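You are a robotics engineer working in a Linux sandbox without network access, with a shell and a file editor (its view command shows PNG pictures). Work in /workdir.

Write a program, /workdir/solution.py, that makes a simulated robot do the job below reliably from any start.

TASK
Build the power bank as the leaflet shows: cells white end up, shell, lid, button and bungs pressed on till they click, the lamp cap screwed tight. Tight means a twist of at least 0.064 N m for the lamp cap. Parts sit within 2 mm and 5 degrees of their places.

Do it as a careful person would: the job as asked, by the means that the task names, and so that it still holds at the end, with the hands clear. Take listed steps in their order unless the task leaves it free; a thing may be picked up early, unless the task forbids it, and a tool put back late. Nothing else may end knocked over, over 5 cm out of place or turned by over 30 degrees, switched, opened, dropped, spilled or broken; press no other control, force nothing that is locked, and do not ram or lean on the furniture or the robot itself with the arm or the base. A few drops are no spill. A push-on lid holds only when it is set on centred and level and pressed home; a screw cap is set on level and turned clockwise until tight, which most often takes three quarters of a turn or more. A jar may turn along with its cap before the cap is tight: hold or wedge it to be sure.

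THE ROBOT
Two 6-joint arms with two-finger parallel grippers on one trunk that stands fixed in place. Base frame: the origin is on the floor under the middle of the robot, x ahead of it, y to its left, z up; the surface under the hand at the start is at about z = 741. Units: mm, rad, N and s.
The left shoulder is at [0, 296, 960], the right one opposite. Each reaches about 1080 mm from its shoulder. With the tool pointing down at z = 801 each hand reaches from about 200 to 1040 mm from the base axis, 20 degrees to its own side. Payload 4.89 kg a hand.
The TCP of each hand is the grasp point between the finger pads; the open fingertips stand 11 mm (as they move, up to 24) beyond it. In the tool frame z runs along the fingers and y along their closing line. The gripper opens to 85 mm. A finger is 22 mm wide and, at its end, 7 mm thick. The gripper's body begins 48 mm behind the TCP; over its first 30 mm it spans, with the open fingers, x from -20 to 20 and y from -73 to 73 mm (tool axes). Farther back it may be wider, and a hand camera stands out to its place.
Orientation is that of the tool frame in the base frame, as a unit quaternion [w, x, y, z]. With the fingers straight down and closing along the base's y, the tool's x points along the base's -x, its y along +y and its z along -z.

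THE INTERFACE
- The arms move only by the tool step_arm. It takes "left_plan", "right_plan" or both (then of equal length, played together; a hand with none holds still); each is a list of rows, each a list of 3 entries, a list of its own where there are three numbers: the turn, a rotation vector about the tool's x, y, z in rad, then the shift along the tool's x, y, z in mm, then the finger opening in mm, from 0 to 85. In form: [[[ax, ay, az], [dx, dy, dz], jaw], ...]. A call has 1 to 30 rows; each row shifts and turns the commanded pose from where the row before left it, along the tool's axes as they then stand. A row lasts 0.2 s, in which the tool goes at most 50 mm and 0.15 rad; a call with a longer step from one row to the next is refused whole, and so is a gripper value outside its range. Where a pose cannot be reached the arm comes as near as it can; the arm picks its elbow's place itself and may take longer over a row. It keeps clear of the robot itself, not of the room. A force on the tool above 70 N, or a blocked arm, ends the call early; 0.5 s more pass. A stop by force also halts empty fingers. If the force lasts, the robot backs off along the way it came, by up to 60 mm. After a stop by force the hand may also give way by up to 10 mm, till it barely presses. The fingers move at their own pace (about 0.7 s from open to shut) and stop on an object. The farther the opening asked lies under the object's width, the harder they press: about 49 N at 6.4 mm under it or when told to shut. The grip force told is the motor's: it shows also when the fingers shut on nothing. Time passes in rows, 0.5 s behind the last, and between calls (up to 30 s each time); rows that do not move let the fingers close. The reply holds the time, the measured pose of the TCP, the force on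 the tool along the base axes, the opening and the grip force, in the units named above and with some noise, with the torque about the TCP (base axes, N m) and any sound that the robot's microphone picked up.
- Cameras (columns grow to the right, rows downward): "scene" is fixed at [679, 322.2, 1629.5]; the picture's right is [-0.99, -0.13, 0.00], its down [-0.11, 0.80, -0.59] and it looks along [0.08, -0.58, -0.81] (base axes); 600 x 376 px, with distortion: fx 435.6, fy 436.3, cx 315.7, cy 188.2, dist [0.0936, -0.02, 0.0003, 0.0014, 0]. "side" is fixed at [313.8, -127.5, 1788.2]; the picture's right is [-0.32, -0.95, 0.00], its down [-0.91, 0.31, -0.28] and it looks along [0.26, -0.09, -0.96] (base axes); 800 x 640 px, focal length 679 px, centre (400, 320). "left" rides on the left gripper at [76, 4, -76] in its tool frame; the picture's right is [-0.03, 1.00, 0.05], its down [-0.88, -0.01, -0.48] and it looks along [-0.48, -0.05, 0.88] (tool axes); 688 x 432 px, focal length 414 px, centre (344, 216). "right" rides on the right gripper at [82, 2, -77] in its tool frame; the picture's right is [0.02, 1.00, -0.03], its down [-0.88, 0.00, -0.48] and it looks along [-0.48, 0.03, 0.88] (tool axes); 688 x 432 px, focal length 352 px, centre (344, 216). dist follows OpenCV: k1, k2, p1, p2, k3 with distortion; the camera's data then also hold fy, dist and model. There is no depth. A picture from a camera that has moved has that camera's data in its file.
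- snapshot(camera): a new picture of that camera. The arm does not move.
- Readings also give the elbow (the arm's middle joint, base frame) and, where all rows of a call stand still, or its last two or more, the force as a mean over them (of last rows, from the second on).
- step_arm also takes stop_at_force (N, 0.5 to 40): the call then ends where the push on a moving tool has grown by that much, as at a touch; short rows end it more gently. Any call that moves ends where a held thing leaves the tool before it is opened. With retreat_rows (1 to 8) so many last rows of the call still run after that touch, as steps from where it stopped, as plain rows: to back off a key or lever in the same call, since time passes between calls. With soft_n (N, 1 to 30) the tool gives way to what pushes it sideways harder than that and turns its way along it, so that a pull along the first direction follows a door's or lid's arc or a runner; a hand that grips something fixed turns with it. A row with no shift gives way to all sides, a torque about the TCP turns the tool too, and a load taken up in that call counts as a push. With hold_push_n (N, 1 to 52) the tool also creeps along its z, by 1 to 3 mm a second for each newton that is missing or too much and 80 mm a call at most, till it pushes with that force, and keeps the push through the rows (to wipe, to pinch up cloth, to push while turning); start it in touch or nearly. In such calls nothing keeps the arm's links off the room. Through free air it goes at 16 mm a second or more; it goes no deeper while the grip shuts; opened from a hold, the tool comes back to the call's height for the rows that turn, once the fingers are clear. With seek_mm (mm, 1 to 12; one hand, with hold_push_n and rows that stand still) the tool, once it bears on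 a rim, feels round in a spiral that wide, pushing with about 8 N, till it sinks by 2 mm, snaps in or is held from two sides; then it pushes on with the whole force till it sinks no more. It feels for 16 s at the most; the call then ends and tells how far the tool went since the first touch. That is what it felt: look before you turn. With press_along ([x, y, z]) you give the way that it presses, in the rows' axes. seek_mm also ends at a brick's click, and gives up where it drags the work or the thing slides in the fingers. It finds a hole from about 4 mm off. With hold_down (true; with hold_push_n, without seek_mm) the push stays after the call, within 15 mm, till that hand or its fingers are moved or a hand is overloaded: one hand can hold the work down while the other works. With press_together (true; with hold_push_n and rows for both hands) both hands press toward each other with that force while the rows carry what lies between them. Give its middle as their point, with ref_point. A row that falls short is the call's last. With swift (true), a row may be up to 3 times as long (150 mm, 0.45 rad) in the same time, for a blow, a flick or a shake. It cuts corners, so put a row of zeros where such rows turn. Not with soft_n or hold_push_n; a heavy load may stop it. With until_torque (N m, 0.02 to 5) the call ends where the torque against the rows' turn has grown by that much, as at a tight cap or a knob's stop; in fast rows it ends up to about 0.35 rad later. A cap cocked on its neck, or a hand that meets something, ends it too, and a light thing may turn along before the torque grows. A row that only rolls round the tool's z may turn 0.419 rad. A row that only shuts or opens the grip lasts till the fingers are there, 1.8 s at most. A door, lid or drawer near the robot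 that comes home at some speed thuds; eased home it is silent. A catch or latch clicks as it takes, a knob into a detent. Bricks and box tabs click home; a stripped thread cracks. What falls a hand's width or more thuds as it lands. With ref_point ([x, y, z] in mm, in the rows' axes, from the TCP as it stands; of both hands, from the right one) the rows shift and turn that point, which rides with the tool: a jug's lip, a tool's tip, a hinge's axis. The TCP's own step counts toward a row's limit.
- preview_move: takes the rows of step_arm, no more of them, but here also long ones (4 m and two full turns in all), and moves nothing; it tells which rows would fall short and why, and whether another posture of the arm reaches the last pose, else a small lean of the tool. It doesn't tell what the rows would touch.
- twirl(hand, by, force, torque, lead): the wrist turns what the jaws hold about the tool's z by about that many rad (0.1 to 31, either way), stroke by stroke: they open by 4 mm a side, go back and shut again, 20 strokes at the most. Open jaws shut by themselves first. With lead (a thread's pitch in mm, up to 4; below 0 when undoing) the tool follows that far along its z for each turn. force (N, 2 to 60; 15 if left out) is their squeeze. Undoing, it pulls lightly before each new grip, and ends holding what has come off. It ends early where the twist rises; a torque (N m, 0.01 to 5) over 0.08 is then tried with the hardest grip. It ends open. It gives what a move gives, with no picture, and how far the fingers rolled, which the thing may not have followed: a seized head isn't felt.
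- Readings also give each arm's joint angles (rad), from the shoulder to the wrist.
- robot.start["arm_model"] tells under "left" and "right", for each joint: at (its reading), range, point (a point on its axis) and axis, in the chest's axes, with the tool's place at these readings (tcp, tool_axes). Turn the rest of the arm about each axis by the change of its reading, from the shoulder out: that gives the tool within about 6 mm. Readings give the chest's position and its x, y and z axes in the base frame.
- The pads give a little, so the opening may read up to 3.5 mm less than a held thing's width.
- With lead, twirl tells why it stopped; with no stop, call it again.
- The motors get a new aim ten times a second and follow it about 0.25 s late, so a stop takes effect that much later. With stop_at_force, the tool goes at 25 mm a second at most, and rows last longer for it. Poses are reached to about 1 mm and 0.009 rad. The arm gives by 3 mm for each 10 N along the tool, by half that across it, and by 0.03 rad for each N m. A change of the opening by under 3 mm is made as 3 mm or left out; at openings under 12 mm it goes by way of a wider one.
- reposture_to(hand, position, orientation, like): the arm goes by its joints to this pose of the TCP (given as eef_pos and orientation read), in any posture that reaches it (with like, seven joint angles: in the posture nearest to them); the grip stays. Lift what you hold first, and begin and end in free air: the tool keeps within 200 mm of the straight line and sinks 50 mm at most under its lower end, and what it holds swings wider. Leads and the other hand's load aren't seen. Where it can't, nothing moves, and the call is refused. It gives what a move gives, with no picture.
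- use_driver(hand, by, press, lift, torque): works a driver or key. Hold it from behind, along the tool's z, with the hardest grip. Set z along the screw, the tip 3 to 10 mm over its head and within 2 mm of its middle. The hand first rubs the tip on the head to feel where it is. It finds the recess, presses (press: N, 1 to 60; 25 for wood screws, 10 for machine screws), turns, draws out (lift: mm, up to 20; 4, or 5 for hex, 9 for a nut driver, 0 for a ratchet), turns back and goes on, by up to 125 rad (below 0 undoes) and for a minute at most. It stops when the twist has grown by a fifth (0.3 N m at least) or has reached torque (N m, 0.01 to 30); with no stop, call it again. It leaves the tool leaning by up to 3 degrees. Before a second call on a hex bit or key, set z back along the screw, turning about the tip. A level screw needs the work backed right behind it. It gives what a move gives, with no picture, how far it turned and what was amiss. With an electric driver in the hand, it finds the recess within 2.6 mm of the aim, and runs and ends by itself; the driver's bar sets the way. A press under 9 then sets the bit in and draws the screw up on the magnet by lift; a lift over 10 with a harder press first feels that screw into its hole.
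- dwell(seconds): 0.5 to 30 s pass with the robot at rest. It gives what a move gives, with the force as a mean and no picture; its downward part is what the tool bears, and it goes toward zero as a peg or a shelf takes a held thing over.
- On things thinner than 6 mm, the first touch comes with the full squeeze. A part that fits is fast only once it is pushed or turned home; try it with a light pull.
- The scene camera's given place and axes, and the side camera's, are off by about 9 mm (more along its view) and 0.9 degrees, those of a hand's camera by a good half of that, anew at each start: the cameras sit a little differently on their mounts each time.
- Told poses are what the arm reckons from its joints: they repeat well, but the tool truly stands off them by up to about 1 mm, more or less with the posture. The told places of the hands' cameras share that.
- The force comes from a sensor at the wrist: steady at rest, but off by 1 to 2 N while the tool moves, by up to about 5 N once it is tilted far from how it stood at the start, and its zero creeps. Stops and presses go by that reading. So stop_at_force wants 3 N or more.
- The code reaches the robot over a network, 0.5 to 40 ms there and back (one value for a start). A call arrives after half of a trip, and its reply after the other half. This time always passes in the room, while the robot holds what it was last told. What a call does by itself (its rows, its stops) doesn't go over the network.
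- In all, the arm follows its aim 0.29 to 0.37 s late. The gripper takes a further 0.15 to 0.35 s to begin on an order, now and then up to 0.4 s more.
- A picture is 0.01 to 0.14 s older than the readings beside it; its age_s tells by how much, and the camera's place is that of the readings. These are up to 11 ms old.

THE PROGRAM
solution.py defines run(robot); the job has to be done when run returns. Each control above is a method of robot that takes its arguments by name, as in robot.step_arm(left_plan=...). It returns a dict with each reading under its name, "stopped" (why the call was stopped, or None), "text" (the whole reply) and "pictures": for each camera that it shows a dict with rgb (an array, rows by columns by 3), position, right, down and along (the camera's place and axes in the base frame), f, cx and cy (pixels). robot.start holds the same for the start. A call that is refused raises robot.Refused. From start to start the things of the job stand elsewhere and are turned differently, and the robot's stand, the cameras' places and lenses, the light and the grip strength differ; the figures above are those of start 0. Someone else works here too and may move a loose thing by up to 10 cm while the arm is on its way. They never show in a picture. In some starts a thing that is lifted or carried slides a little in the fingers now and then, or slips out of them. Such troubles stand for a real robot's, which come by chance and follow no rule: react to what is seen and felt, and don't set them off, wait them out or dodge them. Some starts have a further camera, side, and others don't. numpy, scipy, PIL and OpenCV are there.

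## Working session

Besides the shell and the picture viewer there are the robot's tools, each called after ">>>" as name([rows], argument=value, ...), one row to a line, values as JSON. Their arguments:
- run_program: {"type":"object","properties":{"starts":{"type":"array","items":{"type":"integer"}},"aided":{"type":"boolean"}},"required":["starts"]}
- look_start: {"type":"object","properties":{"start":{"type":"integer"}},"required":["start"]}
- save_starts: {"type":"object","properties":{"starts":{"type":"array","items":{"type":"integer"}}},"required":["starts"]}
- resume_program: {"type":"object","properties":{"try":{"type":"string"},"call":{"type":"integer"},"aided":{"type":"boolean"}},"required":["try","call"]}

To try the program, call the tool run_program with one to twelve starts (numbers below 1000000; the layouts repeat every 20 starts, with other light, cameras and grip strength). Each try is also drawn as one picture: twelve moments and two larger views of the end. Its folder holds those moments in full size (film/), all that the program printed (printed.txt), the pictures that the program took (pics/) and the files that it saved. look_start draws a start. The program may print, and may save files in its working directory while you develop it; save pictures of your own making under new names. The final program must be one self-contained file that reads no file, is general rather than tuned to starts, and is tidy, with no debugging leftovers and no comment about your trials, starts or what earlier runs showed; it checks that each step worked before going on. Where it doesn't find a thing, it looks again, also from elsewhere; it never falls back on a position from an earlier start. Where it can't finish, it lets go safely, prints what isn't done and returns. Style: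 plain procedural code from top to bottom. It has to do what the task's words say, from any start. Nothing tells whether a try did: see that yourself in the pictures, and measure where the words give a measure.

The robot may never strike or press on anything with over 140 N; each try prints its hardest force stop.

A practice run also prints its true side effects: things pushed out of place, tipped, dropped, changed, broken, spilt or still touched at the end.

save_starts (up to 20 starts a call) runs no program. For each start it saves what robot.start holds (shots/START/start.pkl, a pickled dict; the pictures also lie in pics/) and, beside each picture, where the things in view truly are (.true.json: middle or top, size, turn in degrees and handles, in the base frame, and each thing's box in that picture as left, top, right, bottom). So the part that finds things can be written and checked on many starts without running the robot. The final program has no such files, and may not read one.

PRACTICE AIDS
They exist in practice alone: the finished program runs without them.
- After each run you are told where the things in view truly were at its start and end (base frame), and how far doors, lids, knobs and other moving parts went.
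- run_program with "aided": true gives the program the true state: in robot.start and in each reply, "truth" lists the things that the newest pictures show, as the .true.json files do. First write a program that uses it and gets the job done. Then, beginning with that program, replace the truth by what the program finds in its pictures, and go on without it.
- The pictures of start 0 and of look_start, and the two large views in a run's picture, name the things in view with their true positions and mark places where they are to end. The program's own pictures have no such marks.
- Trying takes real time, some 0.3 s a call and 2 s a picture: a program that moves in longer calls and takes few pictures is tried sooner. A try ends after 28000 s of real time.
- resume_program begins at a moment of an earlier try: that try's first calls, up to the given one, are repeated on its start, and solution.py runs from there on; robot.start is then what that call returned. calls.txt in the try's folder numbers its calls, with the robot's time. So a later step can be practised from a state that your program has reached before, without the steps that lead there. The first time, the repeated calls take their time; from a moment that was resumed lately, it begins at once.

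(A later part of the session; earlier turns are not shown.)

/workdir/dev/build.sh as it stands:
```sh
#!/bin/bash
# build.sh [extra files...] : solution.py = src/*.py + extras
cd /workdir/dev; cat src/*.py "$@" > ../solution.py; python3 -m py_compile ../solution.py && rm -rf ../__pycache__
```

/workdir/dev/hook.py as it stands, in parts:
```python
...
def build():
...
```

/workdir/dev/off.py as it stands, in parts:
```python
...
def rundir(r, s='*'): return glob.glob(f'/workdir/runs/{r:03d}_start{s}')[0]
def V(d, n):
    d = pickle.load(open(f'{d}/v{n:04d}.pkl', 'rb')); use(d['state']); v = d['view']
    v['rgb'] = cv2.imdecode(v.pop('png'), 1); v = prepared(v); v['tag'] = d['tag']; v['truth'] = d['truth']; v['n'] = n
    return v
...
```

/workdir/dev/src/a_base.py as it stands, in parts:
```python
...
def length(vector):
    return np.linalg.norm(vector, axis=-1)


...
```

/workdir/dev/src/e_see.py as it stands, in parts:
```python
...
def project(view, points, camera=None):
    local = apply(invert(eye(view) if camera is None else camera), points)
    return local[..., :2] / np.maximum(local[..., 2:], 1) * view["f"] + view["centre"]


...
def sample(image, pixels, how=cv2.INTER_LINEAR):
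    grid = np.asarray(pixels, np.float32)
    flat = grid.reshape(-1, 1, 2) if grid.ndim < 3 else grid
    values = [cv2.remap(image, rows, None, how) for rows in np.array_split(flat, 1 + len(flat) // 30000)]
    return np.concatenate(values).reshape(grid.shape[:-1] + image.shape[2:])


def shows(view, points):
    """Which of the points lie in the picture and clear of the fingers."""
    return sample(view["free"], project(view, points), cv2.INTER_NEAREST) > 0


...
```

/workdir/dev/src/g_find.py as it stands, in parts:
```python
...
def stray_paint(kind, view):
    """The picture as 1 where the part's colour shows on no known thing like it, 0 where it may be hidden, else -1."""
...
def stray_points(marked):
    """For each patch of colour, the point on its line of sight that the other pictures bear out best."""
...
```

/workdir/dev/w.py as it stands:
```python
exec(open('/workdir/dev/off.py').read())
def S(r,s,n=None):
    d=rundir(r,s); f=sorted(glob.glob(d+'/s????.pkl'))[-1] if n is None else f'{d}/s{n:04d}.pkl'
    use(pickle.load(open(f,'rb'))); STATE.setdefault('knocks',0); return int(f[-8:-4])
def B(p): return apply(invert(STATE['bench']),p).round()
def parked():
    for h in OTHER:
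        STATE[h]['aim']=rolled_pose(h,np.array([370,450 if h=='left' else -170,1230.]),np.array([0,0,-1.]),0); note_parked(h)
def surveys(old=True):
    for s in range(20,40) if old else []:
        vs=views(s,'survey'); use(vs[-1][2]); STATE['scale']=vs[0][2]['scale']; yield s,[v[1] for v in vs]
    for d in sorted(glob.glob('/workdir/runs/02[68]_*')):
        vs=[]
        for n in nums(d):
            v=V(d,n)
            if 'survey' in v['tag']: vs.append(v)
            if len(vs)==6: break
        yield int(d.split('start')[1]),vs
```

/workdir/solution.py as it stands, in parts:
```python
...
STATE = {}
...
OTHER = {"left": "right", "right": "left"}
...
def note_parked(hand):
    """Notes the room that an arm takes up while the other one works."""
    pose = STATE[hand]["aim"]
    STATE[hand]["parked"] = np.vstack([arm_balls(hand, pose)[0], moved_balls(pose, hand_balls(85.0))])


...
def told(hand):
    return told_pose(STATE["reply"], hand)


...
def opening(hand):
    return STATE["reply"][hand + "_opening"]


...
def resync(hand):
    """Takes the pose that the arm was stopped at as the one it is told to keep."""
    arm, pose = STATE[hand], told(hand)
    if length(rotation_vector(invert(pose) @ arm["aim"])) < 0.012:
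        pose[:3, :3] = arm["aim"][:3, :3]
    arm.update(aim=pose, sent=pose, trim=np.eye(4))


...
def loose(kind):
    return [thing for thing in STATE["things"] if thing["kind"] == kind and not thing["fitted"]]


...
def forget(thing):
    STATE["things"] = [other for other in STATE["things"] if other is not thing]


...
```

```bash
cd /workdir/dev; cat src/e_see.py src/f_setup.py
```

```text
# ---------------------------------------------------------------- pictures

CHANNELS = {"grey": (.33, .34, .33), "purple": (.5, -1, .5), "warm": (.7, .3, -1), "lemon": (-.6, 1.3, -.7),
            "red": (1, -.7, -.3), "teal": (-1.1, .8, .3), "green": (-.9, 1.5, -.6)}
PAINTS = {"purple": (245, 295, .3), "red": (-25, 24, .4), "orange": (0, 40, .4), "yellow": (39, 66, .5),
          "green": (85, 170, .17), "teal": (150, 204, .38)}       # least and greatest hue, least saturation


def camera_pose(picture):
    pose = shift(*picture["position"])
    pose[:3, :3] = Rotation.from_matrix(np.array([picture["right"], picture["down"], picture["along"]]).T).as_matrix()
    return pose


def snap(hand):
    picture = listen(STATE["robot"].snapshot(camera=hand))["pictures"][hand]
    return prepared({"hand": hand, "rgb": picture["rgb"], "told": camera_pose(picture), "f": picture["f"],
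                     "centre": np.array([picture["cx"] - .5, picture["cy"] - .5]), "jaw": opening(hand)})


def prepared(view):
    """Masks the hand's own fingers and takes out the colour cast, which their grey shows."""
    arm, tool = STATE[view["hand"]], tool_at(view)
    tip, half = tip_depth(view["jaw"]), view["jaw"] / 2
    pads, free = None, np.zeros(view["rgb"].shape[:2], np.uint8)
    free[2:-2, 2:-2] = 1
    for side in (-1, 1):
        pads = paint(view, apply(tool, box(16, 3, tip - 34, tip - 12, 0, side * (half + 3.5))), pads)
        pad = box(23.5, 9, tip - 40, tip, 0, side * (half + 3.9))
        link = np.vstack([box(20, 12, tip - 9, tip - 6, 0, side * (half + 8)),
                          box(26, 24, tip - 50, tip - 38, 0, side * (half + 11))])
        knuckle = np.vstack([box(34, 22, tip - 52, tip - 42, 0, side * (half + 11)),
                             box(40, 60, -66, -50, 0, side * 45)])
        for body in (pad, link, knuckle):
            paint(view, apply(tool, body), free, 0)
    white = arm.setdefault("white", view["rgb"][pads > 0].mean(0))
    return {**view, "rgb": view["rgb"] * np.float32(white.mean() / white), "free": free}


def eye(view):
    return view["told"] @ STATE[view["hand"]]["error"]


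def tool_at(view):
    return view["told"] @ invert(STATE[view["hand"]]["mount"])


def project(view, points, camera=None):
    local = apply(invert(eye(view) if camera is None else camera), points)
    return local[..., :2] / np.maximum(local[..., 2:], 1) * view["f"] + view["centre"]


def on_level(view, pixels, z):
    flat = (np.asarray(pixels, float) - view["centre"]) / view["f"]
    camera = eye(view)
    way = np.concatenate([flat, np.ones(flat.shape[:-1] + (1,))], -1) @ camera[:3, :3].T
    return camera[:3, 3] + way * (z - camera[2, 3]) / np.minimum(way[..., 2:], -0.05)


def sample(image, pixels, how=cv2.INTER_LINEAR):
    grid = np.asarray(pixels, np.float32)
    flat = grid.reshape(-1, 1, 2) if grid.ndim < 3 else grid
    values = [cv2.remap(image, rows, None, how) for rows in np.array_split(flat, 1 + len(flat) // 30000)]
    return np.concatenate(values).reshape(grid.shape[:-1] + image.shape[2:])


def shows(view, points):
    """Which of the points lie in the picture and clear of the fingers."""
    return sample(view["free"], project(view, points), cv2.INTER_NEAREST) > 0


def channel(view, name):
    if name not in view:
        view[name] = cv2.GaussianBlur(view["rgb"] @ np.float32(CHANNELS[name]), (0, 0), 0.7)
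    return view[name]


def silhouette(view, points):
    return cv2.convexHull(np.clip(project(view, points), -5000, 5000).astype(np.float32))


def paint(view, points, mask=None, value=1):
    """Fills the outline of a convex body in a mask."""
    mask = np.zeros(view["rgb"].shape[:2], np.uint8) if mask is None else mask
    return cv2.fillConvexPoly(mask, np.round(silhouette(view, points) * 8).astype(np.int32), value, shift=3)


def painted(view, colour):
    """The mask of the pixels that have this colour."""
    if "paints" not in view:
        hue, saturation, value = cv2.split(cv2.cvtColor(cv2.GaussianBlur(view["rgb"], (0, 0), 0.7), cv2.COLOR_RGB2HSV))
        masks = {name: ((hue - low) % 360 < high - low) & (saturation > least) & (saturation * value > 9)
                 for name, (low, high, least) in PAINTS.items()}
        masks["green"] &= value < 0.8 * np.median(value)
        masks["black"] = (value < 0.55 * np.median(value)) & (saturation * value < 14)
        view["paints"] = {name: mask & (view["free"] > 0) for name, mask in masks.items()}
    return view["paints"][colour]


def spots(view, z, radius, sign):
    """The places on a level where bright (sign 1) or dark (sign -1) round spots show, the clearest first."""
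    corner = on_level(view, view["centre"], z) - [450, 450, 0]
    square = rectangle(100, 100, 0, 450, 450)
    warp = cv2.getPerspectiveTransform(np.float32(project(view, corner + square)), np.float32(square[:, :2]))
    image = cv2.warpPerspective(np.log(channel(view, "grey") + 25), warp, (900, 900), borderMode=cv2.BORDER_REPLICATE)
    disc = np.float32(np.clip(radius + 0.5 - np.hypot(*np.mgrid[-24:25, -24:25]), 0, 1))
    kernel = disc - cv2.GaussianBlur(disc, (0, 0), 2.2)
    strength = cv2.filter2D(image, -1, sign * kernel / kernel[kernel > 0].sum())
    strength *= cv2.warpPerspective(view["free"], warp, (900, 900))
    rows, columns = np.nonzero((strength >= cv2.dilate(strength, np.ones((15, 15)))) & (strength > 0.06))
    return corner + np.stack([columns, rows, 0 * rows], 1)[np.argsort(-strength[rows, columns])[:120]]


def grids(points, sizes):
    """The places (pose, scale, count) where points form the two rows of four of the cells, best first."""
    flat = points[:, 0] + 1j * points[:, 1]
    model = np.array([complex(x, y) for x, y in CELL_GRID])
    apart = np.abs(flat[:, None] - flat)
    found = []
    for i, j in zip(*np.nonzero((apart > 75 * sizes[0]) & (apart < 75 * sizes[1]))):
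        miss = np.abs((flat[i] + (model - model[0]) * (flat[j] - flat[i]) / 75)[:, None] - flat)
        hit = miss.min(1) < 3.5
        if hit.sum() >= 6:
            turn, middle = np.polyfit(model[hit], flat[miss.argmin(1)[hit]], 1)
            found.append((upright([middle.real, middle.imag, points[0, 2]], np.angle(turn)), abs(turn),
                          hit.sum() - miss.min(1)[hit].mean() / 4))
    return sorted(found, key=lambda item: -item[2])


def outline_samples(view, camera, pose, size, loops):
    """Points on a part's outlines with their outward directions in the picture, loop by loop."""
    source = apply(invert(pose), camera[:3, 3]) / size
    for loop in loops:
        corners = loop["points"]
        if loop["facing"] and loop["facing"] * (source[2] - corners[0, 2]) < 0.15 * length(source):
            continue
        pixels = project(view, apply(pose, corners * size), camera).astype(np.float32)
        order = cv2.convexHull(pixels, returnPoints=False).ravel()
        points, normals = [], []
        for i, j in zip(order, np.roll(order, -1)):
            span = length(corners[j] - corners[i])
            trim = min(loop.get("round", 0) / span, 0.4)
            count = int(np.clip(max(span / 2.5, length(pixels[j] - pixels[i]) / 5), 1, 24))
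            t = trim + (1 - 2 * trim) * (np.arange(count)[:, None] + .5) / count
            points += list(corners[i] * (1 - t) + corners[j] * t)
            normals += [unit((pixels[j] - pixels[i])[::-1] * [1, -1])] * count
        points, normals = np.array(points), np.array(normals)
        seen = sample(view["free"], project(view, apply(pose, points * size), camera), cv2.INTER_NEAREST) > 0
        if "well" in loop:
            depth, radius = loop["well"]
            mouth = points + (source - points) * depth / (source[2] - points[:, 2:])
            seen &= length((mouth - corners.mean(0))[:, :2]) < radius
        if seen.any():
            yield points[seen], normals[seen], loop


def signed(fall, sign):
    return sign * fall if sign else np.abs(fall)


def edge_points(image, pixels, normals, sign, reach):
    """The steepest fall (sign 1), rise (sign -1) or either (sign 0) of the image along each outward normal."""
    steps = np.arange(-reach - 1, reach + 1.01, 0.25)
    profile = sample(image, pixels[:, None] + steps[:, None] * normals[:, None], cv2.INTER_CUBIC)
    slope = signed(profile[:, :-4] - profile[:, 4:], sign)
    best = np.clip(slope.argmax(1), 1, slope.shape[1] - 2)
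    before, peak, after = (slope[np.arange(len(best)), best + k] for k in (-1, 0, 1))
    offset = steps[best + 2] + 0.125 * np.clip((before - after) / np.minimum(before - 2 * peak + after, -1e-6), -2, 2)
    return pixels + offset[:, None] * normals, (np.abs(offset) < reach) & (peak > 3.5)


def fit(views, loops, pose, axes, spread, reaches=(6, 3, 2)):
    """Moves a part till its outlines lie on the pictures' edges.

    spread gives the uncertainty of the shift and the turn in the frame axes, then,
    if wanted, of the scale and of the camera's shift and turn; 0 holds a value fixed.
    Returns the pose, the share of the outline that was met, the scale and the camera's error.
    """
    spread = np.r_[spread, np.zeros(13 - len(spread))]

    def unpack(free):
        x = np.zeros(13)
        x[spread > 0] = free * spread[spread > 0]
        return (axes @ shift(*x[:3]) @ spin(*x[3:6]) @ invert(axes) @ pose, STATE["scale"] * (1 + x[6]),
                shift(*x[7:10]) @ spin(*x[10:]))

    def misses(free):
        place, size, off = unpack(free)
        return np.concatenate([((project(view, apply(place, points * size), camera @ off) - edges) * normals).sum(1)
                               for view, camera, points, edges, normals in matches])

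    free = np.zeros((spread > 0).sum())
    for reach in reaches:
        place, size, off = unpack(free)
        matches, total = [], 0
        for view in views:
            camera, found = eye(view) @ off, []
            for points, normals, loop in outline_samples(view, camera, place, size, loops):
                pixels = project(view, apply(place, points * size), camera)
                edges, good = edge_points(channel(view, loop["channel"]), pixels, normals, loop["sign"], reach)
                found.append((points[good], edges[good], normals[good]))
                total += len(points)
            if found:
                matches.append((view, eye(view), *map(np.concatenate, zip(*found))))
        if sum(len(match[2]) for match in matches) < max(8, total / 5):
            return pose, 0.0, STATE["scale"], np.eye(4)
        soft = max(0.5, reach / 4)
        free = least_squares(lambda x: np.r_[soft * np.arcsinh(misses(x) / soft), 0.6 * x], free,
                             loss="soft_l1", f_scale=2 * soft, max_nfev=12, xtol=1e-3).x
    place, size, off = unpack(free)
    return place, (np.abs(misses(free)) < 1).sum() / total, size, off


def ranked(views, loops, poses):
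    """Poses that look much alike, sorted by how well their outlines meet the pictures' edges."""
    poses = np.array(poses)
    scores = np.zeros(len(poses))
    for view in views:
        for points, normals, loop in outline_samples(view, eye(view), poses[len(poses) // 2], STATE["scale"], loops):
            pixels = project(view, np.einsum("pij,nj->pni", poses[:, :3, :3], points * STATE["scale"])
                             + poses[:, None, :3, 3])
            image = channel(view, loop["channel"])
            fall = signed(sample(image, pixels - 2 * normals) - sample(image, pixels + 2 * normals), loop["sign"])
            scores += (np.clip(fall, -10, 25) * sample(view["free"], pixels, cv2.INTER_NEAREST)).sum(1)
    return poses[np.argsort(-scores)]


# ---------------------------------------------------------------- getting to know the bench

def heading_to(hand, point):
    out = point - STATE[hand]["base"]
    return np.arctan2(out[1], out[0])


def look_at(hand, target, yaw, tilt, distance, aside=0.0, low=False):
    """A picture of the target from that far and as near that side as reach and room allow, or None."""
    arm = STATE[hand]
    options = [(turn, lean) for turn in np.arange(-5, 6) * 0.25 for lean in np.arange(9) * 0.12]
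    for turn, lean in sorted(options, key=lambda option: np.hypot(0.4 * option[0], option[1])):
        pose = spin(0, 0, yaw + turn) @ spin(0, tilt - lean, 0) @ DOWN
        pose[:3, 3] = target - apply(pose @ arm["mount"] @ arm["error"], [aside, -0.08 * distance, distance])
        pose = raised(pose, 85.0, np.array([[0, 0, 30, 20.0]]) if low else None)
        if room_gap(hand, pose, 85.0) > 12:
            travel(hand, pose, 85)
            return snap(hand)
    return None


def holder_in(view, z):
    """The holder's pose and scale as they seem on a level, or None."""
    grey = channel(view, "grey")
    deck = np.array([[x, y, HOLDER_TOP] for x in (47, 60) for y in (-12, 0, 12)]
                    + [[x, 0, HOLDER_TOP] for x in (-42, -17, 8)])
    found = []
    for pose, size, count in grids(spots(view, z, 6, 1), (0.78, 1.25))[:12]:
        for place in (pose, pose @ spin(0, 0, np.pi)):
            place = place @ shift(-CELLS_X * size, 0, 0)
            points = apply(place, deck * size)
            brightness = sample(grey, project(view, points)).mean() / np.median(grey)
            if brightness < 0.6 and shows(view, points).all():
                found.append((brightness - 0.15 * count, place, size))
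    return min(found, key=lambda item: item[0])[1:] if found else None


def set_bench(holder):
    """Takes the table's height and the bench's direction from the holder in its jig."""
    STATE["table"] = holder[2, 3] - 2.3 - 10 * STATE["scale"]
    STATE["bench"] = upright([*holder[:2, 3], STATE["table"]], yaw_of(holder) + (np.pi if holder[1, 0] > 0 else 0))
    STATE["leaflet"] = STATE["bench"] @ EASEL, (-320, 0, -150), (320, 330, 0)
    STATE["next leaflet"] = STATE["bench"] @ EASEL, (-1100, 0, -150), (-490, 330, 0)
    STATE["things"] = [{"kind": "holder", "pose": holder, "fitted": True}]


def calibrate(hand):
    """Finds the error of the hand's camera from pictures of the holder from several sides.

    Returns the holder's pose as this arm reckons it and the kit's scale.
    """
    take_turn(hand)
    arm, pose = STATE[hand], STATE["things"][0]["pose"]
    marks = np.array([[x + CELLS_X, y, 0] for x, y in CELL_GRID])
    middle = apply(pose, marks.mean(0))
    sights = []
    for yaw, tilt, distance, aside in ((1.45, 0.5, 225, 0), (1.2, 0.0, 225, 0), (0, 0.1, 330, -110), (0, 0.1, 230, 70),
                                       (-1.2, 0.0, 225, 0), (-1.45, 0.5, 225, 0)):
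        view = look_at(hand, middle, heading_to(hand, middle) + yaw, tilt, distance, aside)
        found = view and holder_in(view, pose[2, 3])
        if found:
            sights.append((view, apply(found[0], marks * found[1])))
    sights = [(view, points) for view, points in sights
              if length(points - np.median([other for _, other in sights], axis=0)).max() < 19]
    if len(sights) < 4:
        raise Trouble(f"the {hand} camera saw the holder too seldom")
    spread = np.array([20, 20, 20, 0.1, 0.1, 5, 5, 5, 0.01, 0.01, 0.01])

    def unpack(x):
        x = x * spread
        return (upright(middle + x[:3], x[3]) @ shift(*-middle) @ pose, STATE["scale"] + x[4],
                arm["error"] @ shift(*x[5:8]) @ spin(*x[8:]))

    def misses(x):
        place, size, error = unpack(x)
        return np.concatenate([(project(view, apply(place, marks * size), view["told"] @ error)
                                - project(view, points)).ravel() for view, points in sights] + [2 * x])

    scale = STATE["scale"]
    pose, STATE["scale"], arm["error"] = unpack(least_squares(misses, np.zeros(11), loss="soft_l1").x)
    pose, share, size, off = fit([view for view, _ in sights], PARTS["holder"]["loops"], pose, upright(middle, 0),
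                                 [5, 5, 5, 0, 0, 0.05, 0.05, 5, 5, 5, 0.02, 0.02, 0.02], (5, 3, 2, 1.5))
    arm["error"], STATE["scale"] = arm["error"] @ off if share > 0.6 else np.eye(4), scale
    if share <= 0.6:
        raise Trouble(f"the {hand} camera's pictures of the holder do not agree")
    return pose, size


def find_holder():
    """Finds the holder, and with it the kit's scale, the bench and the right camera's error."""
    for x, y, yaw in ((740, -170, 0), (660, -280, 0), (760, -20, 0.3), (560, -150, 0), (850, -250, 0), (600, -400, 0)):
        view = look_at("right", np.array([x, y, STATE["table"]]), yaw, 0.2, 470)
        found = view and holder_in(view, STATE["table"] + 12)
        if found:
            set_bench(found[0])
            try:
                pose, STATE["scale"] = calibrate("right")
                STATE["right"]["reckoning"] = np.eye(4)
                return set_bench(pose)
            except SETBACKS as trouble:
                print(trouble)
    raise Stuck("the cell holder was not found")


def enlist_left():
    """Finds how the left arm's reckoning differs from the right one's. Without that it stays idle."""
    try:
        pose, _ = calibrate("left")
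        STATE["left"]["reckoning"] = shift(*(pose - STATE["things"][0]["pose"])[:3, 3])
        note("left", six(invert(STATE["things"][0]["pose"]) @ pose))
    except SETBACKS as trouble:
        print(trouble)
```

```bash
cd /workdir/dev; cat ../runs/050_start200/printed.txt; grep -n "" ../runs/050_start200/calls.txt | sed -n '296,372p' | cut -c1-110; ls ../runs/050_start200/pics | grep png | tr '\n' ' ' | cut -c1-3000
```

```text
the divider slipped out of the fingers
the divider lies where no hand gets at it
the divider lies where no hand gets at it
the divider lies where no hand gets at it
the divider lies where no hand gets at it
the divider lies where no hand gets at it
the divider lies where no hand gets at it
the divider lies where no hand gets at it
the divider lies where no hand gets at it
the divider lies where no hand gets at it
the divider lies where no hand gets at it
the divider lies where no hand gets at it
the divider could not be fitted
not fitted: divider, board, spacer, plate, shell, lid, button, cap, bung, bung
296:296 496.9 s step_arm
297:297 497.0 s snapshot
298:298 498.5 s step_arm
299:299 500.3 s step_arm
300:300 501.2 s step_arm
301:301 502.1 s step_arm
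302:302 504.3 s step_arm
303:303 504.4 s snapshot
304:304 505.9 s step_arm
305:305 507.5 s step_arm
306:306 509.0 s step_arm
307:307 511.8 s step_arm
308:308 511.9 s snapshot
309:309 515.4 s step_arm
310:310 515.4 s snapshot
311:311 518.9 s step_arm
312:312 519.0 s snapshot
313:313 524.9 s step_arm
314:314 524.9 s snapshot
315:315 527.8 s step_arm
316:316 527.9 s snapshot
317:317 532.0 s step_arm
318:318 532.0 s snapshot
319:319 534.9 s step_arm
320:320 534.9 s snapshot
321:321 539.2 s step_arm
322:322 539.3 s snapshot
323:323 563.0 s step_arm
324:324 563.0 s snapshot
325:325 566.5 s step_arm
326:326 566.5 s snapshot
327:327 570.0 s step_arm
328:328 570.1 s snapshot
329:329 576.0 s step_arm
330:330 576.1 s snapshot
331:331 579.0 s step_arm
332:332 579.0 s snapshot
333:333 583.1 s step_arm
334:334 583.1 s snapshot
335:335 586.0 s step_arm
336:336 586.1 s snapshot
337:337 590.4 s step_arm
338:338 590.4 s snapshot
339:339 613.5 s step_arm
340:340 613.5 s snapshot
341:341 617.0 s step_arm
342:342 617.1 s snapshot
343:343 620.6 s step_arm
344:344 620.6 s snapshot
345:345 626.6 s step_arm
346:346 626.6 s snapshot
347:347 629.5 s step_arm
348:348 629.6 s snapshot
349:349 633.7 s step_arm
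350:350 633.7 s snapshot
351:351 636.6 s step_arm
352:352 636.7 s snapshot
353:353 641.0 s step_arm
354:354 641.1 s snapshot
355:355 664.3 s step_arm
356:356 664.4 s snapshot
357:357 667.9 s step_arm
358:358 667.9 s snapshot
359:359 671.4 s step_arm
360:360 671.5 s snapshot
361:361 677.4 s step_arm
362:362 677.5 s snapshot
363:363 680.4 s step_arm
364:364 680.4 s snapshot
365:365 684.5 s step_arm
366:366 684.5 s snapshot
367:367 687.5 s step_arm
368:368 687.5 s snapshot
369:369 691.8 s step_arm
370:370 691.8 s snapshot
371:371 714.5 s step_arm
372:372 714.6 s snapshot
000_left.png 000_right.png 000_scene.png 000_side.png 005_right.png 008_right.png 010_right.png 013_right.png 015_right.png 018_right.png 020_right.png 023_right.png 025_right.png 028_right.png 030_right.png 033_right.png 035_right.png 040_left.png 042_left.png 045_left.png 047_left.png 050_left.png 052_left.png 058_right.png 060_right.png 073_right.png 078_right.png 091_right.png 094_right.png 096_right.png 099_right.png 108_right.png 113_right.png 122_right.png 125_right.png 127_right.png 129_right.png 142_right.png 146_right.png 156_right.png 158_right.png 160_right.png 163_right.png 174_right.png 179_right.png 193_right.png 196_right.png 198_right.png 200_right.png 212_right.png 216_right.png 230_right.png 233_right.png 235_right.png 237_right.png 247_right.png 251_right.png 264_right.png 266_right.png 268_right.png 271_right.png 282_right.png 287_right.png 300_right.png 303_right.png 305_right.png 307_right.png 318_right.png 323_right.png 332_right.png 334_right.png 336_right.png 339_right.png 345_right.png 350_right.png 352_right.png 354_right.png 357_right.png 359_right.png 361_right.png 363_right.png 365_right.png 368_right.png 370_right.png 372_right.png 374_right.png 376_right.png 378_right.png 380_right.png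 382_right.png 385_right.png 387_right.png 389_right.png 391_right.png 393_right.png 395_right.png 397_right.png 399_right.png 402_right.png 404_right.png 406_right.png 408_right.png 410_right.png 412_right.png 414_right.png 416_right.png 419_right.png 421_right.png 423_right.png 425_right.png 427_right.png 429_right.png 431_right.png 433_right.png 436_right.png 438_right.png 440_right.png 442_right.png 444_right.png 446_right.png 448_right.png 450_right.png 453_right.png 455_right.png 457_right.png 459_right.png 461_right.png 463_right.png 465_right.png 467_right.png 470_right.png 472_right.png 474_right.png 476_right.png 478_right.png 480_right.png 482_right.png 484_right.png 487_right.png 489_right.png 491_right.png 493_right.png 495_right.png 497_right.png 499_right.png 501_right.png 504_right.png 506_right.png 508_right.png 510_right.png 512_right.png 514_right.png 516_right.png 518_right.png 521_right.png 523_right.png 525_right.png 527_right.png 529_right.png 531_right.png 533_right.png 535_right.png 
```

```bash
cd /workdir/dev; cat > t10.py <<'E'

_STEPS = 2
def resumed():
    for h in OTHER:
        STATE[h]["aim"] = told(h); resync(h); STATE[h]["jaw"] = opening(h); STATE[h]["load"] = None
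    note_parked("left")
    t = loose("divider")[0]; forget(t); STATE["astray"]["divider"] = t["pose"]
    build()
E
python3 - <<'E'
import pickle
open('/workdir/dev/resume.py','w').write('\n_RESUME = (%d, %r)\n'%(306,open('/workdir/runs/053_start200/s0373.pkl','rb').read()))
E
./build.sh hook.py t10.py resume.py; grep -n "def run" ../solution.py
```

```text
1946:def run(robot):
2038:def run(robot):
```

>>> resume_program(try="050_start200", call=306, aided=true)

```text
start 200: the program ran to its end; ended at 923 s after 241 calls; force stops 0; side effects: none; picture: runs/055_start200/film.png
truly, at the start (base frame, mm): purple cell middle [566.0, 39.0, 771.0], turned -180.0 degrees; purple cell middle [801.0, 46.0, 771.0], turned -39.0 degrees; purple cell middle [592.0, -69.0, 775.0], turned 75.0 degrees; purple cell middle [772.0, -109.0, 771.0], turned 72.0 degrees; purple cell middle [585.0, -105.0, 775.0], turned 30.0 degrees; purple cell middle [623.0, -113.0, 775.0], turned -60.0 degrees; purple cell middle [677.0, -108.0, 771.0], turned 151.0 degrees; purple cell middle [713.0, -169.0, 771.0], turned 116.0 degrees; fibre divider middle [855.0, -117.0, 774.0], turned -82.0 degrees; charging board middle [860.0, -157.0, 779.0], turned -82.0 degrees; cell spacer middle [939.0, 24.0, 749.0], turned -150.0 degrees; contact plate middle [805.0, -255.0, 757.0], turned -111.0 degrees; case shell middle [773.0, -500.0, 767.0], turned -93.0 degrees; case lid middle [671.0, -510.0, 749.0], turned -80.0 degrees; lamp cap middle [674.0, -616.0, 748.0], turned -78.0 degrees; button cap middle [666.0, -659.0, 746.0], turned -118.0 degrees
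truly, at the end (base frame, mm): purple cell middle [728.0, -241.0, 783.0], turned 141.0 degrees; purple cell middle [720.0, -287.0, 783.0], turned -123.0 degrees; purple cell middle [692.0, -307.0, 783.0], turned 111.0 degrees; purple cell middle [701.0, -260.0, 783.0], turned 138.0 degrees; purple cell middle [717.0, -310.0, 783.0], turned -42.0 degrees; purple cell middle [724.0, -264.0, 783.0], turned -129.0 degrees; purple cell middle [704.0, -238.0, 783.0], turned 142.0 degrees; purple cell middle [697.0, -284.0, 783.0], turned -178.0 degrees; fibre divider middle [702.0, -325.0, 781.0], turned -99.0 degrees; charging board middle [431.0, -183.0, 779.0], turned -167.0 degrees; cell spacer middle [939.0, 24.0, 749.0], turned -150.0 degrees; contact plate middle [805.0, -255.0, 757.0], turned -111.0 degrees; case shell middle [773.0, -500.0, 767.0], turned -93.0 degrees; case lid middle [671.0, -510.0, 749.0], turned -80.0 degrees; lamp cap middle [674.0, -616.0, 748.0], turned -78.0 degrees; button cap middle [666.0, -659.0, 746.0], turned -118.0 degrees
the board is not where it was seen
no loose board is to be seen
left: 9
```

```bash
cd /workdir/runs/055_start200; cut -c1-170 notes.txt
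```

```text
312 sighting divider 0.62 [-201.75  132.98   33.  ]
320 examined divider 0.86 0.92 [-211.5  160.9   37.8] 100.05
320 examined divider 0.31 0.12 [-193.6  117.2   15. ] 45.5
320 sighting divider 0.23 [-487.27  -13.35   11.  ]
322 free 48 [0.07 0.1  0.12 0.14]
326 divider right 0 -3 cost 16.58 share 0.93 [ 0.  -0.  -0.2  0.4 -0.4 -0.8] z 37.83
337 grip -0.15 [-0.6, -0.9, 1.0]
340 in hand 0.3 0.18 [-0.   0.   0.1 -1.2] 
342 down 0 0 27.87 None
345 in hand 0.3 0.3 [0.1 0.  0.1 0.4] 
347 down 0 0 27.47 None
350 down 0 1 26.71 None
353 down 0 -1 26.44 None
357 down 1 0 14.06 None
364 down -1 0 14.06 None
367 in hand 1.0 1.0 [-0.5 -0.1  0.2  2.8] 
376 down 0 0 14.64 None
380 down 1 1 14.53 None
386 down -1 -1 14.96 None
393 down 1 -1 14.56 None
396 down -1 1 14.85 None
406 down 2.2 0 14.75 None
413 down -2.2 0 14.85 None
422 down 0 2.2 14.85 None
432 down 0 -2.2 14.85 None
441 sighting divider 0.86 [ -71.38 -208.63   10.  ]
450 examined divider 0.89 0.79 [ -99.4 -220.3    0.3] 89.36
450 examined divider 0.43 0.45 [ -47.3 -196.9    0.7] 82.2
452 divider right 1.0 0 cost 11.49 share 1.0 [ 0.4  0.6 -0.3  0.3 -0.5 -0.1] z 0.41
463 grip -0.15 [-0.7, -1.5, 4.4]
466 in hand 0.94 0.94 [-1.   0.1 -0.   0.7] 
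469 down 0 0 -0.12 None
475 SEEN divider 0.71 [ 0.4  0.2  0.1 -0.  -0.5  0.1]
479 board right 0 0 cost 1.37 share 0.0 [0. 0. 0. 0. 0. 0.] z 3.88
479 TROUBLE Trouble('the board is not where it was seen') None None
```

View /workdir/runs/055_start200/film.png

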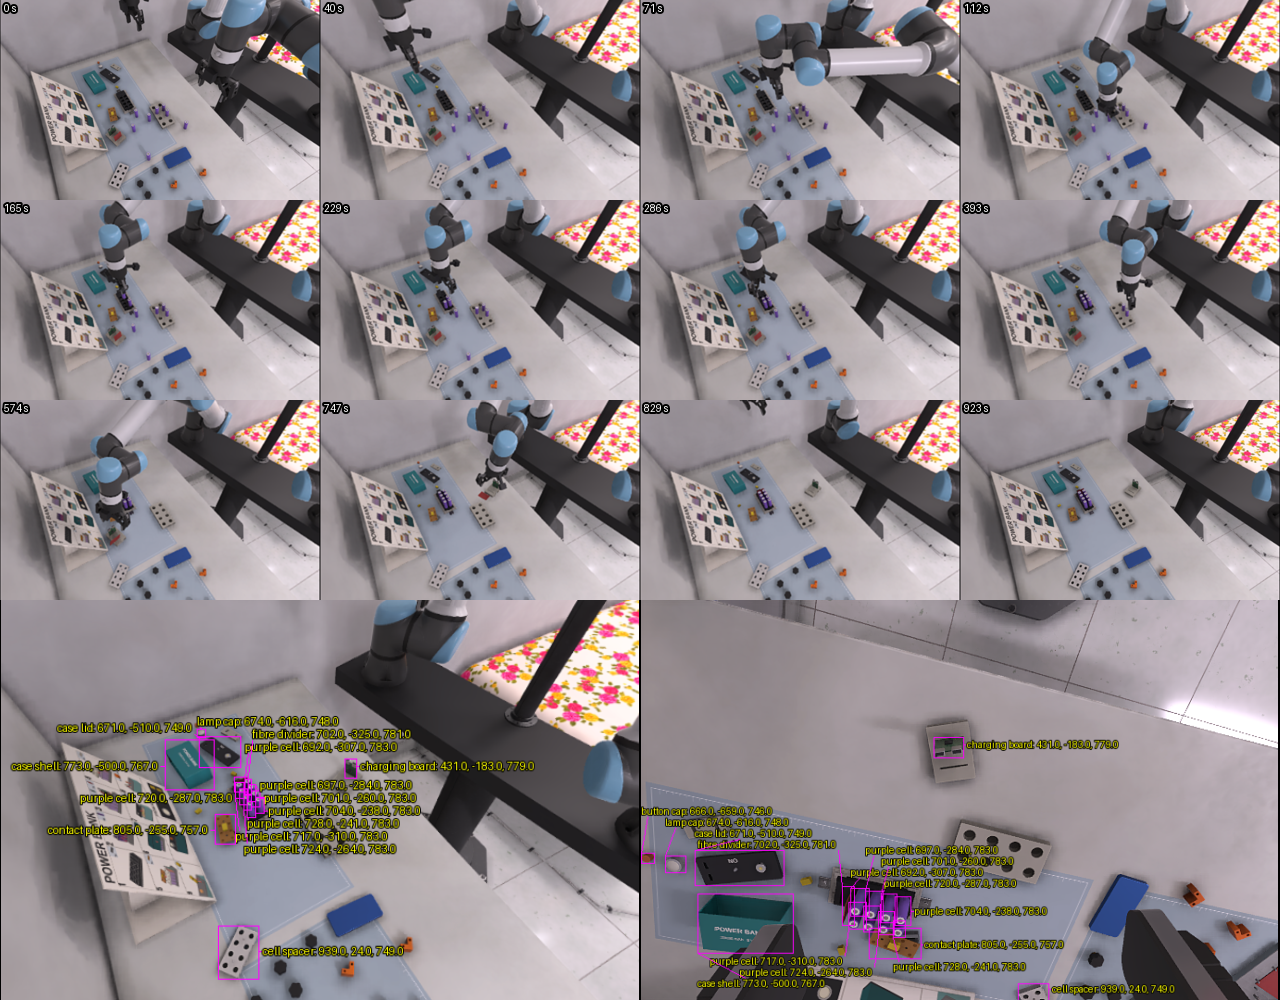

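```bash
cd /workdir/dev; cat show.py; ls ../runs/055_start200 | tr '\n' ' '; sed -n '1,200p' ../runs/055_start200/log.txt | awk '$1>=333 && $1<=358' | cut -c1-200; python3 show.py 55 200 3 0.62 314 318 326 340 345 367
```

```text
# show.py run start cols scale n1 n2 ...
exec(open('/workdir/dev/off.py').read())
d=rundir(int(sys.argv[1]),sys.argv[2]); ns=[int(a) for a in sys.argv[5:]]
ims=[label(bgr(V(d,n)),n) for n in ns]; sheet(ims,int(sys.argv[3]),sc=float(sys.argv[4]))
calls.txt film film.png log.txt notes.txt pics printed.txt s0306.pkl s0435.pkl s0475.pkl s0480.pkl solution.py v0308.pkl v0310.pkl v0312.pkl v0314.pkl v0316.pkl v0318.pkl v0320.pkl v0322.pkl v0324.pkl v0326.pkl v0340.pkl v0345.pkl v0367.pkl v0437.pkl v0439.pkl v0441.pkl v0444.pkl v0446.pkl v0448.pkl v0450.pkl v0452.pkl v0466.pkl v0473.pkl v0475.pkl v0477.pkl v0479.pkl v0482.pkl v0484.pkl v0486.pkl v0488.pkl v0490.pkl v0492.pkl v0494.pkl v0496.pkl v0498.pkl v0500.pkl v0502.pkl v0504.pkl v0506.pkl v0508.pkl v0510.pkl v0512.pkl v0514.pkl v0516.pkl v0518.pkl v0520.pkl v0522.pkl v0524.pkl v0526.pkl v0528.pkl v0530.pkl v0532.pkl v0534.pkl v0536.pkl v0538.pkl v0540.pkl v0542.pkl v0544.pkl v0546.pkl 333 step_ r  585.4 [865.6, -117.5, 815.9] F [-0.4, -0.5, 0.5] M [0.05, -0.08, -0.01] o 66.4 0.0 
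334 step_ r  586.3 [866.5, -116.3, 816.3] F [-0.5, -0.9, 0.7] M [0.11, -0.09, 0.0] o 66.4 0.0 
335 step_ r  587.2 [865.7, -117.3, 816.2] F [-0.4, -0.9, 1.1] M [0.11, -0.06, 0.01] o 66.4 0.0 
336 step_ r {'stop_at_force': 6} 589.4 [870.7, -115.8, 786.8] F [-0.2, -0.6, 0.8] M [0.07, -0.03, 0.02] o 66.4 0.1 
337 step_ r  590.9 [870.6, -115.8, 786.9] F [-0.6, -0.9, 1.0] M [0.1, -0.08, 0.03] o 57.2 17.7 
338 step_ r  592.6 [870.7, -115.6, 811.6] F [-0.5, -0.7, -0.9] M [0.11, -0.11, -0.01] o 57.2 17.7 
339 step_ r  598.3 [517.9, -183.6, 804.2] F [4.2, 0.9, -0.5] M [-0.08, 0.29, -0.07] o 57.2 18.4 
341 step_ r {'stop_at_force': 8} 600.7 [518.1, -183.1, 787.0] F [2.9, 1.0, 0.2] M [-0.09, 0.22, -0.04] o 57.2 17.6 stopped in row 5 (right hand): the force on the tool changed by as much as was asked;
342 step_ r {'stop_at_force': 4} 602.0 [518.3, -183.0, 786.8] F [3.0, 1.3, 0.4] M [-0.13, 0.25, 0.0] o 57.2 18.4 stopped in row 4 (right hand): the force on the tool changed by as much as was asked; t
343 step_ r  603.1 [518.0, -183.6, 794.8] F [3.6, 1.5, -0.3] M [-0.14, 0.2, 0.02] o 57.2 18.5 
344 step_ r  604.9 [517.0, -185.6, 805.0] F [2.8, 0.9, -0.8] M [-0.1, 0.19, 0.0] o 57.2 18.4 
346 step_ r {'stop_at_force': 8} 607.6 [517.0, -185.3, 786.8] F [2.2, 1.0, 0.9] M [-0.1, 0.18, -0.01] o 57.2 18.1 stopped in row 5 (right hand): the force on the tool changed by as much as was asked; 
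347 step_ r {'stop_at_force': 4} 608.9 [517.0, -185.2, 786.6] F [2.6, 1.0, 0.8] M [-0.11, 0.19, 0.0] o 57.2 18.7 stopped in row 4 (right hand): the force on the tool changed by as much as was asked; t
348 step_ r  610.0 [517.2, -185.3, 794.2] F [3.1, 1.0, -0.5] M [-0.1, 0.18, -0.02] o 57.2 17.8 
349 step_ r {'stop_at_force': 8} 611.4 [517.6, -183.5, 786.0] F [2.9, 0.8, 1.7] M [-0.15, 0.24, 0.01] o 57.2 17.9 stopped in row 3 (right hand): the force on the tool changed by as much as was asked; 
350 step_ r {'stop_at_force': 4} 612.7 [517.6, -183.4, 785.9] F [2.6, 1.0, 0.9] M [-0.15, 0.19, 0.03] o 57.2 17.8 stopped in row 4 (right hand): the force on the tool changed by as much as was asked; 
351 step_ r  613.8 [518.1, -184.0, 794.0] F [2.6, 1.0, -0.8] M [-0.13, 0.16, 0.02] o 57.2 18.1 
352 step_ r {'stop_at_force': 8} 615.3 [517.7, -185.4, 785.8] F [3.2, 1.0, 0.7] M [-0.13, 0.25, -0.01] o 57.2 17.9 stopped in row 3 (right hand): the force on the tool changed by as much as was asked;
353 step_ r {'stop_at_force': 4} 616.5 [517.5, -185.3, 785.6] F [2.8, 0.8, 0.8] M [-0.11, 0.23, -0.03] o 57.2 17.8 stopped in row 3 (right hand): the force on the tool changed by as much as was asked;
354 step_ r  617.6 [517.9, -185.3, 793.4] F [2.7, 1.1, 0.5] M [-0.1, 0.16, 0.02] o 57.2 18.0 
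355 step_ r {'stop_at_force': 8} 618.8 [517.7, -185.2, 782.3] F [3.3, 1.2, 0.8] M [-0.09, 0.2, 0.02] o 57.2 18.5 
356 step_ r  619.7 [517.0, -184.6, 782.4] F [3.1, 1.4, 0.9] M [-0.11, 0.14, 0.06] o 57.2 18.0 
357 step_ r {'stop_at_force': 4} 622.2 [517.1, -184.4, 774.2] F [2.6, 1.2, 1.9] M [-0.09, 0.19, 0.05] o 57.2 18.2 stopped in row 10 (right hand): the force on the tool changed by as much as was asked;
358 step_ r  623.5 [516.9, -184.3, 786.3] F [2.6, 1.4, -0.2] M [-0.15, 0.25, 0.06] o 57.2 17.9 
```

View /workdir/dev/v.png

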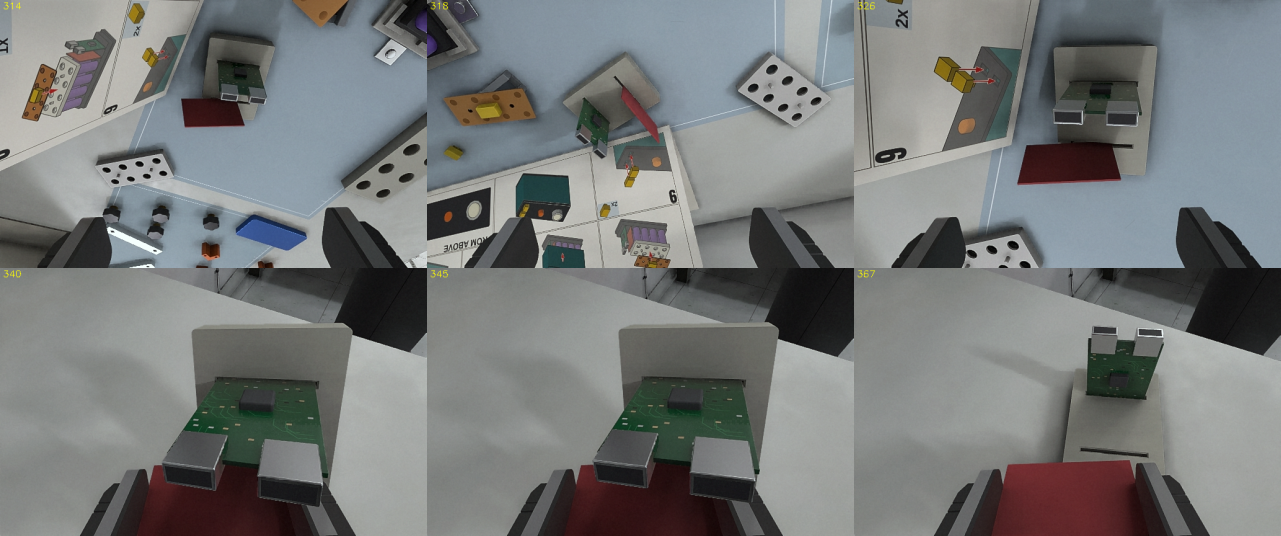

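```bash
cd /workdir/dev; python3 show.py 55 200 3 0.62 488 496 498 500 508 510
```

```text
(no output)
```

View /workdir/dev/v.png

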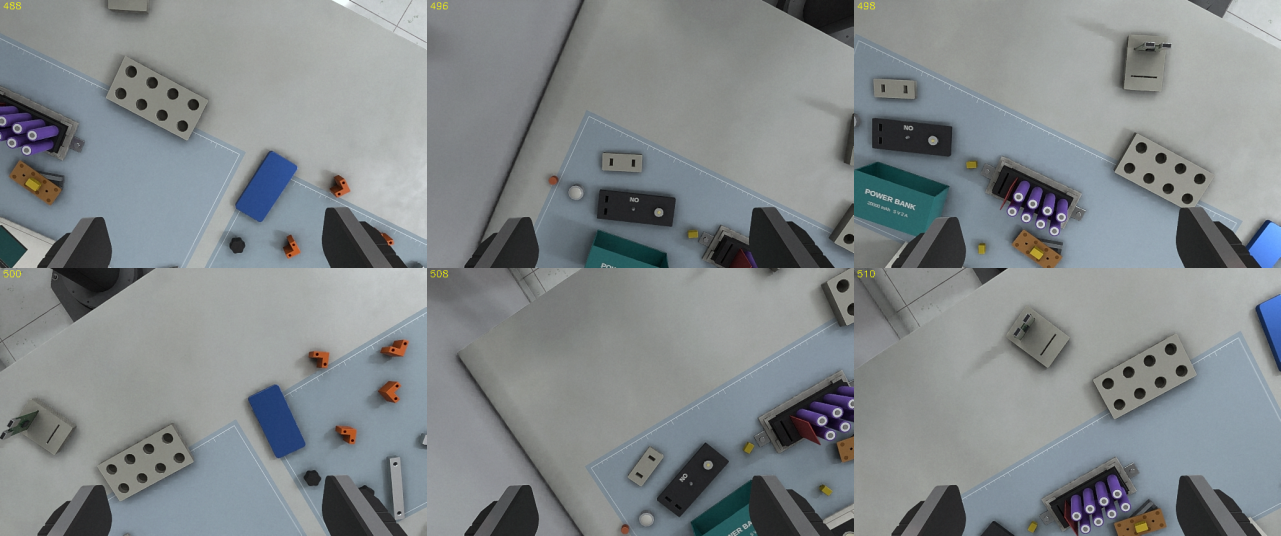

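```bash
cd /workdir/dev; cat > g8.py <<'E'
exec(open('/workdir/dev/w.py').read())
d=rundir(55,200)
for n0 in (488,500,512,524,536):
    vs=[V(d,n) for n in range(n0,n0+12,2)]
    marked=[stray_paint('board',v) for v in vs]
    p=np.array([431,-183,779.])
    for v in marked:
        _,_,st,c=cv2.connectedComponentsWithStats(np.uint8(v['rgb']>0))
        px=project(v,p)
        print(v['n'],shows(v,p),px.round(),[(a[4],*b.round()) for a,b in zip(st[1:].tolist(),c[1:]) if length(b-px)<40] and [a[4] for a,b in zip(st[1:].tolist(),c[1:]) if length(b-px)<40], round(float(sample(cv2.blur(v['rgb'],(7,7)),px)),2), 'others',sorted(st[1:,4].tolist())[::-1][:4])
    print(stray_points(marked))
E
python3 g8.py
```

```text
488 False [197. -64.] [] 0.0 others []
490 False [ 365. -978.] [] 0.0 others [5, 4, 2, 1]
492 False [ 776. -406.] [] 0.0 others [102, 20, 16, 11]
494 False [917. 352.] [] 0.0 others [2, 1]
496 False [743. 214.] [] 0.0 others []
498 True [478.  79.] [] -1.0 others []
[]
500 True [ 36. 252.] [326, 2, 6] -0.07 others [326, 6, 2]
502 False [-129. -770.] [] 0.0 others [10, 3, 1, 1]
504 False [  34. -284.] [] 0.0 others [12, 10, 10, 8]
506 False [ 360. -575.] [] 0.0 others [24, 16, 2, 2]
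508 False [549. -79.] [] 0.0 others []
510 True [276.  97.] [25] -0.35 others [25]
[]
512 False [ 351. -142.] [] 0.0 others []
514 False [ 944. -540.] [] 0.0 others [22, 13, 2, 2]
516 False [839.   8.] [] 0.0 others [197, 48, 48, 39]
518 False [903. 294.] [] 0.0 others [2, 2, 1]
520 False [579. 418.] [] 0.0 others []
522 True [473. 160.] [] -1.0 others []
[]
524 True [65. 68.] [352, 2, 2] -0.19 others [352, 2, 2]
526 False [ -39. -835.] [] 0.0 others [6, 3, 2, 2]
528 False [ 357. -542.] [] 0.0 others [16, 11, 8, 7]
530 False [ 774. -488.] [] 0.0 others [2, 2, 2, 1]
532 False [687.  33.] [50] -0.06 others [50]
534 True [369.  50.] [14] -0.87 others [14]
[]
536 False [196. -63.] [] 0.0 others []
538 False [ 367. -980.] [] 0.0 others [7, 6, 2, 2]
540 False [ 775. -404.] [] 0.0 others [107, 24, 16, 14]
542 False [921. 348.] [] 0.0 others [1, 1, 1]
544 False [744. 212.] [] 0.0 others []
546 True [479.  77.] [] -1.0 others []
[]
```

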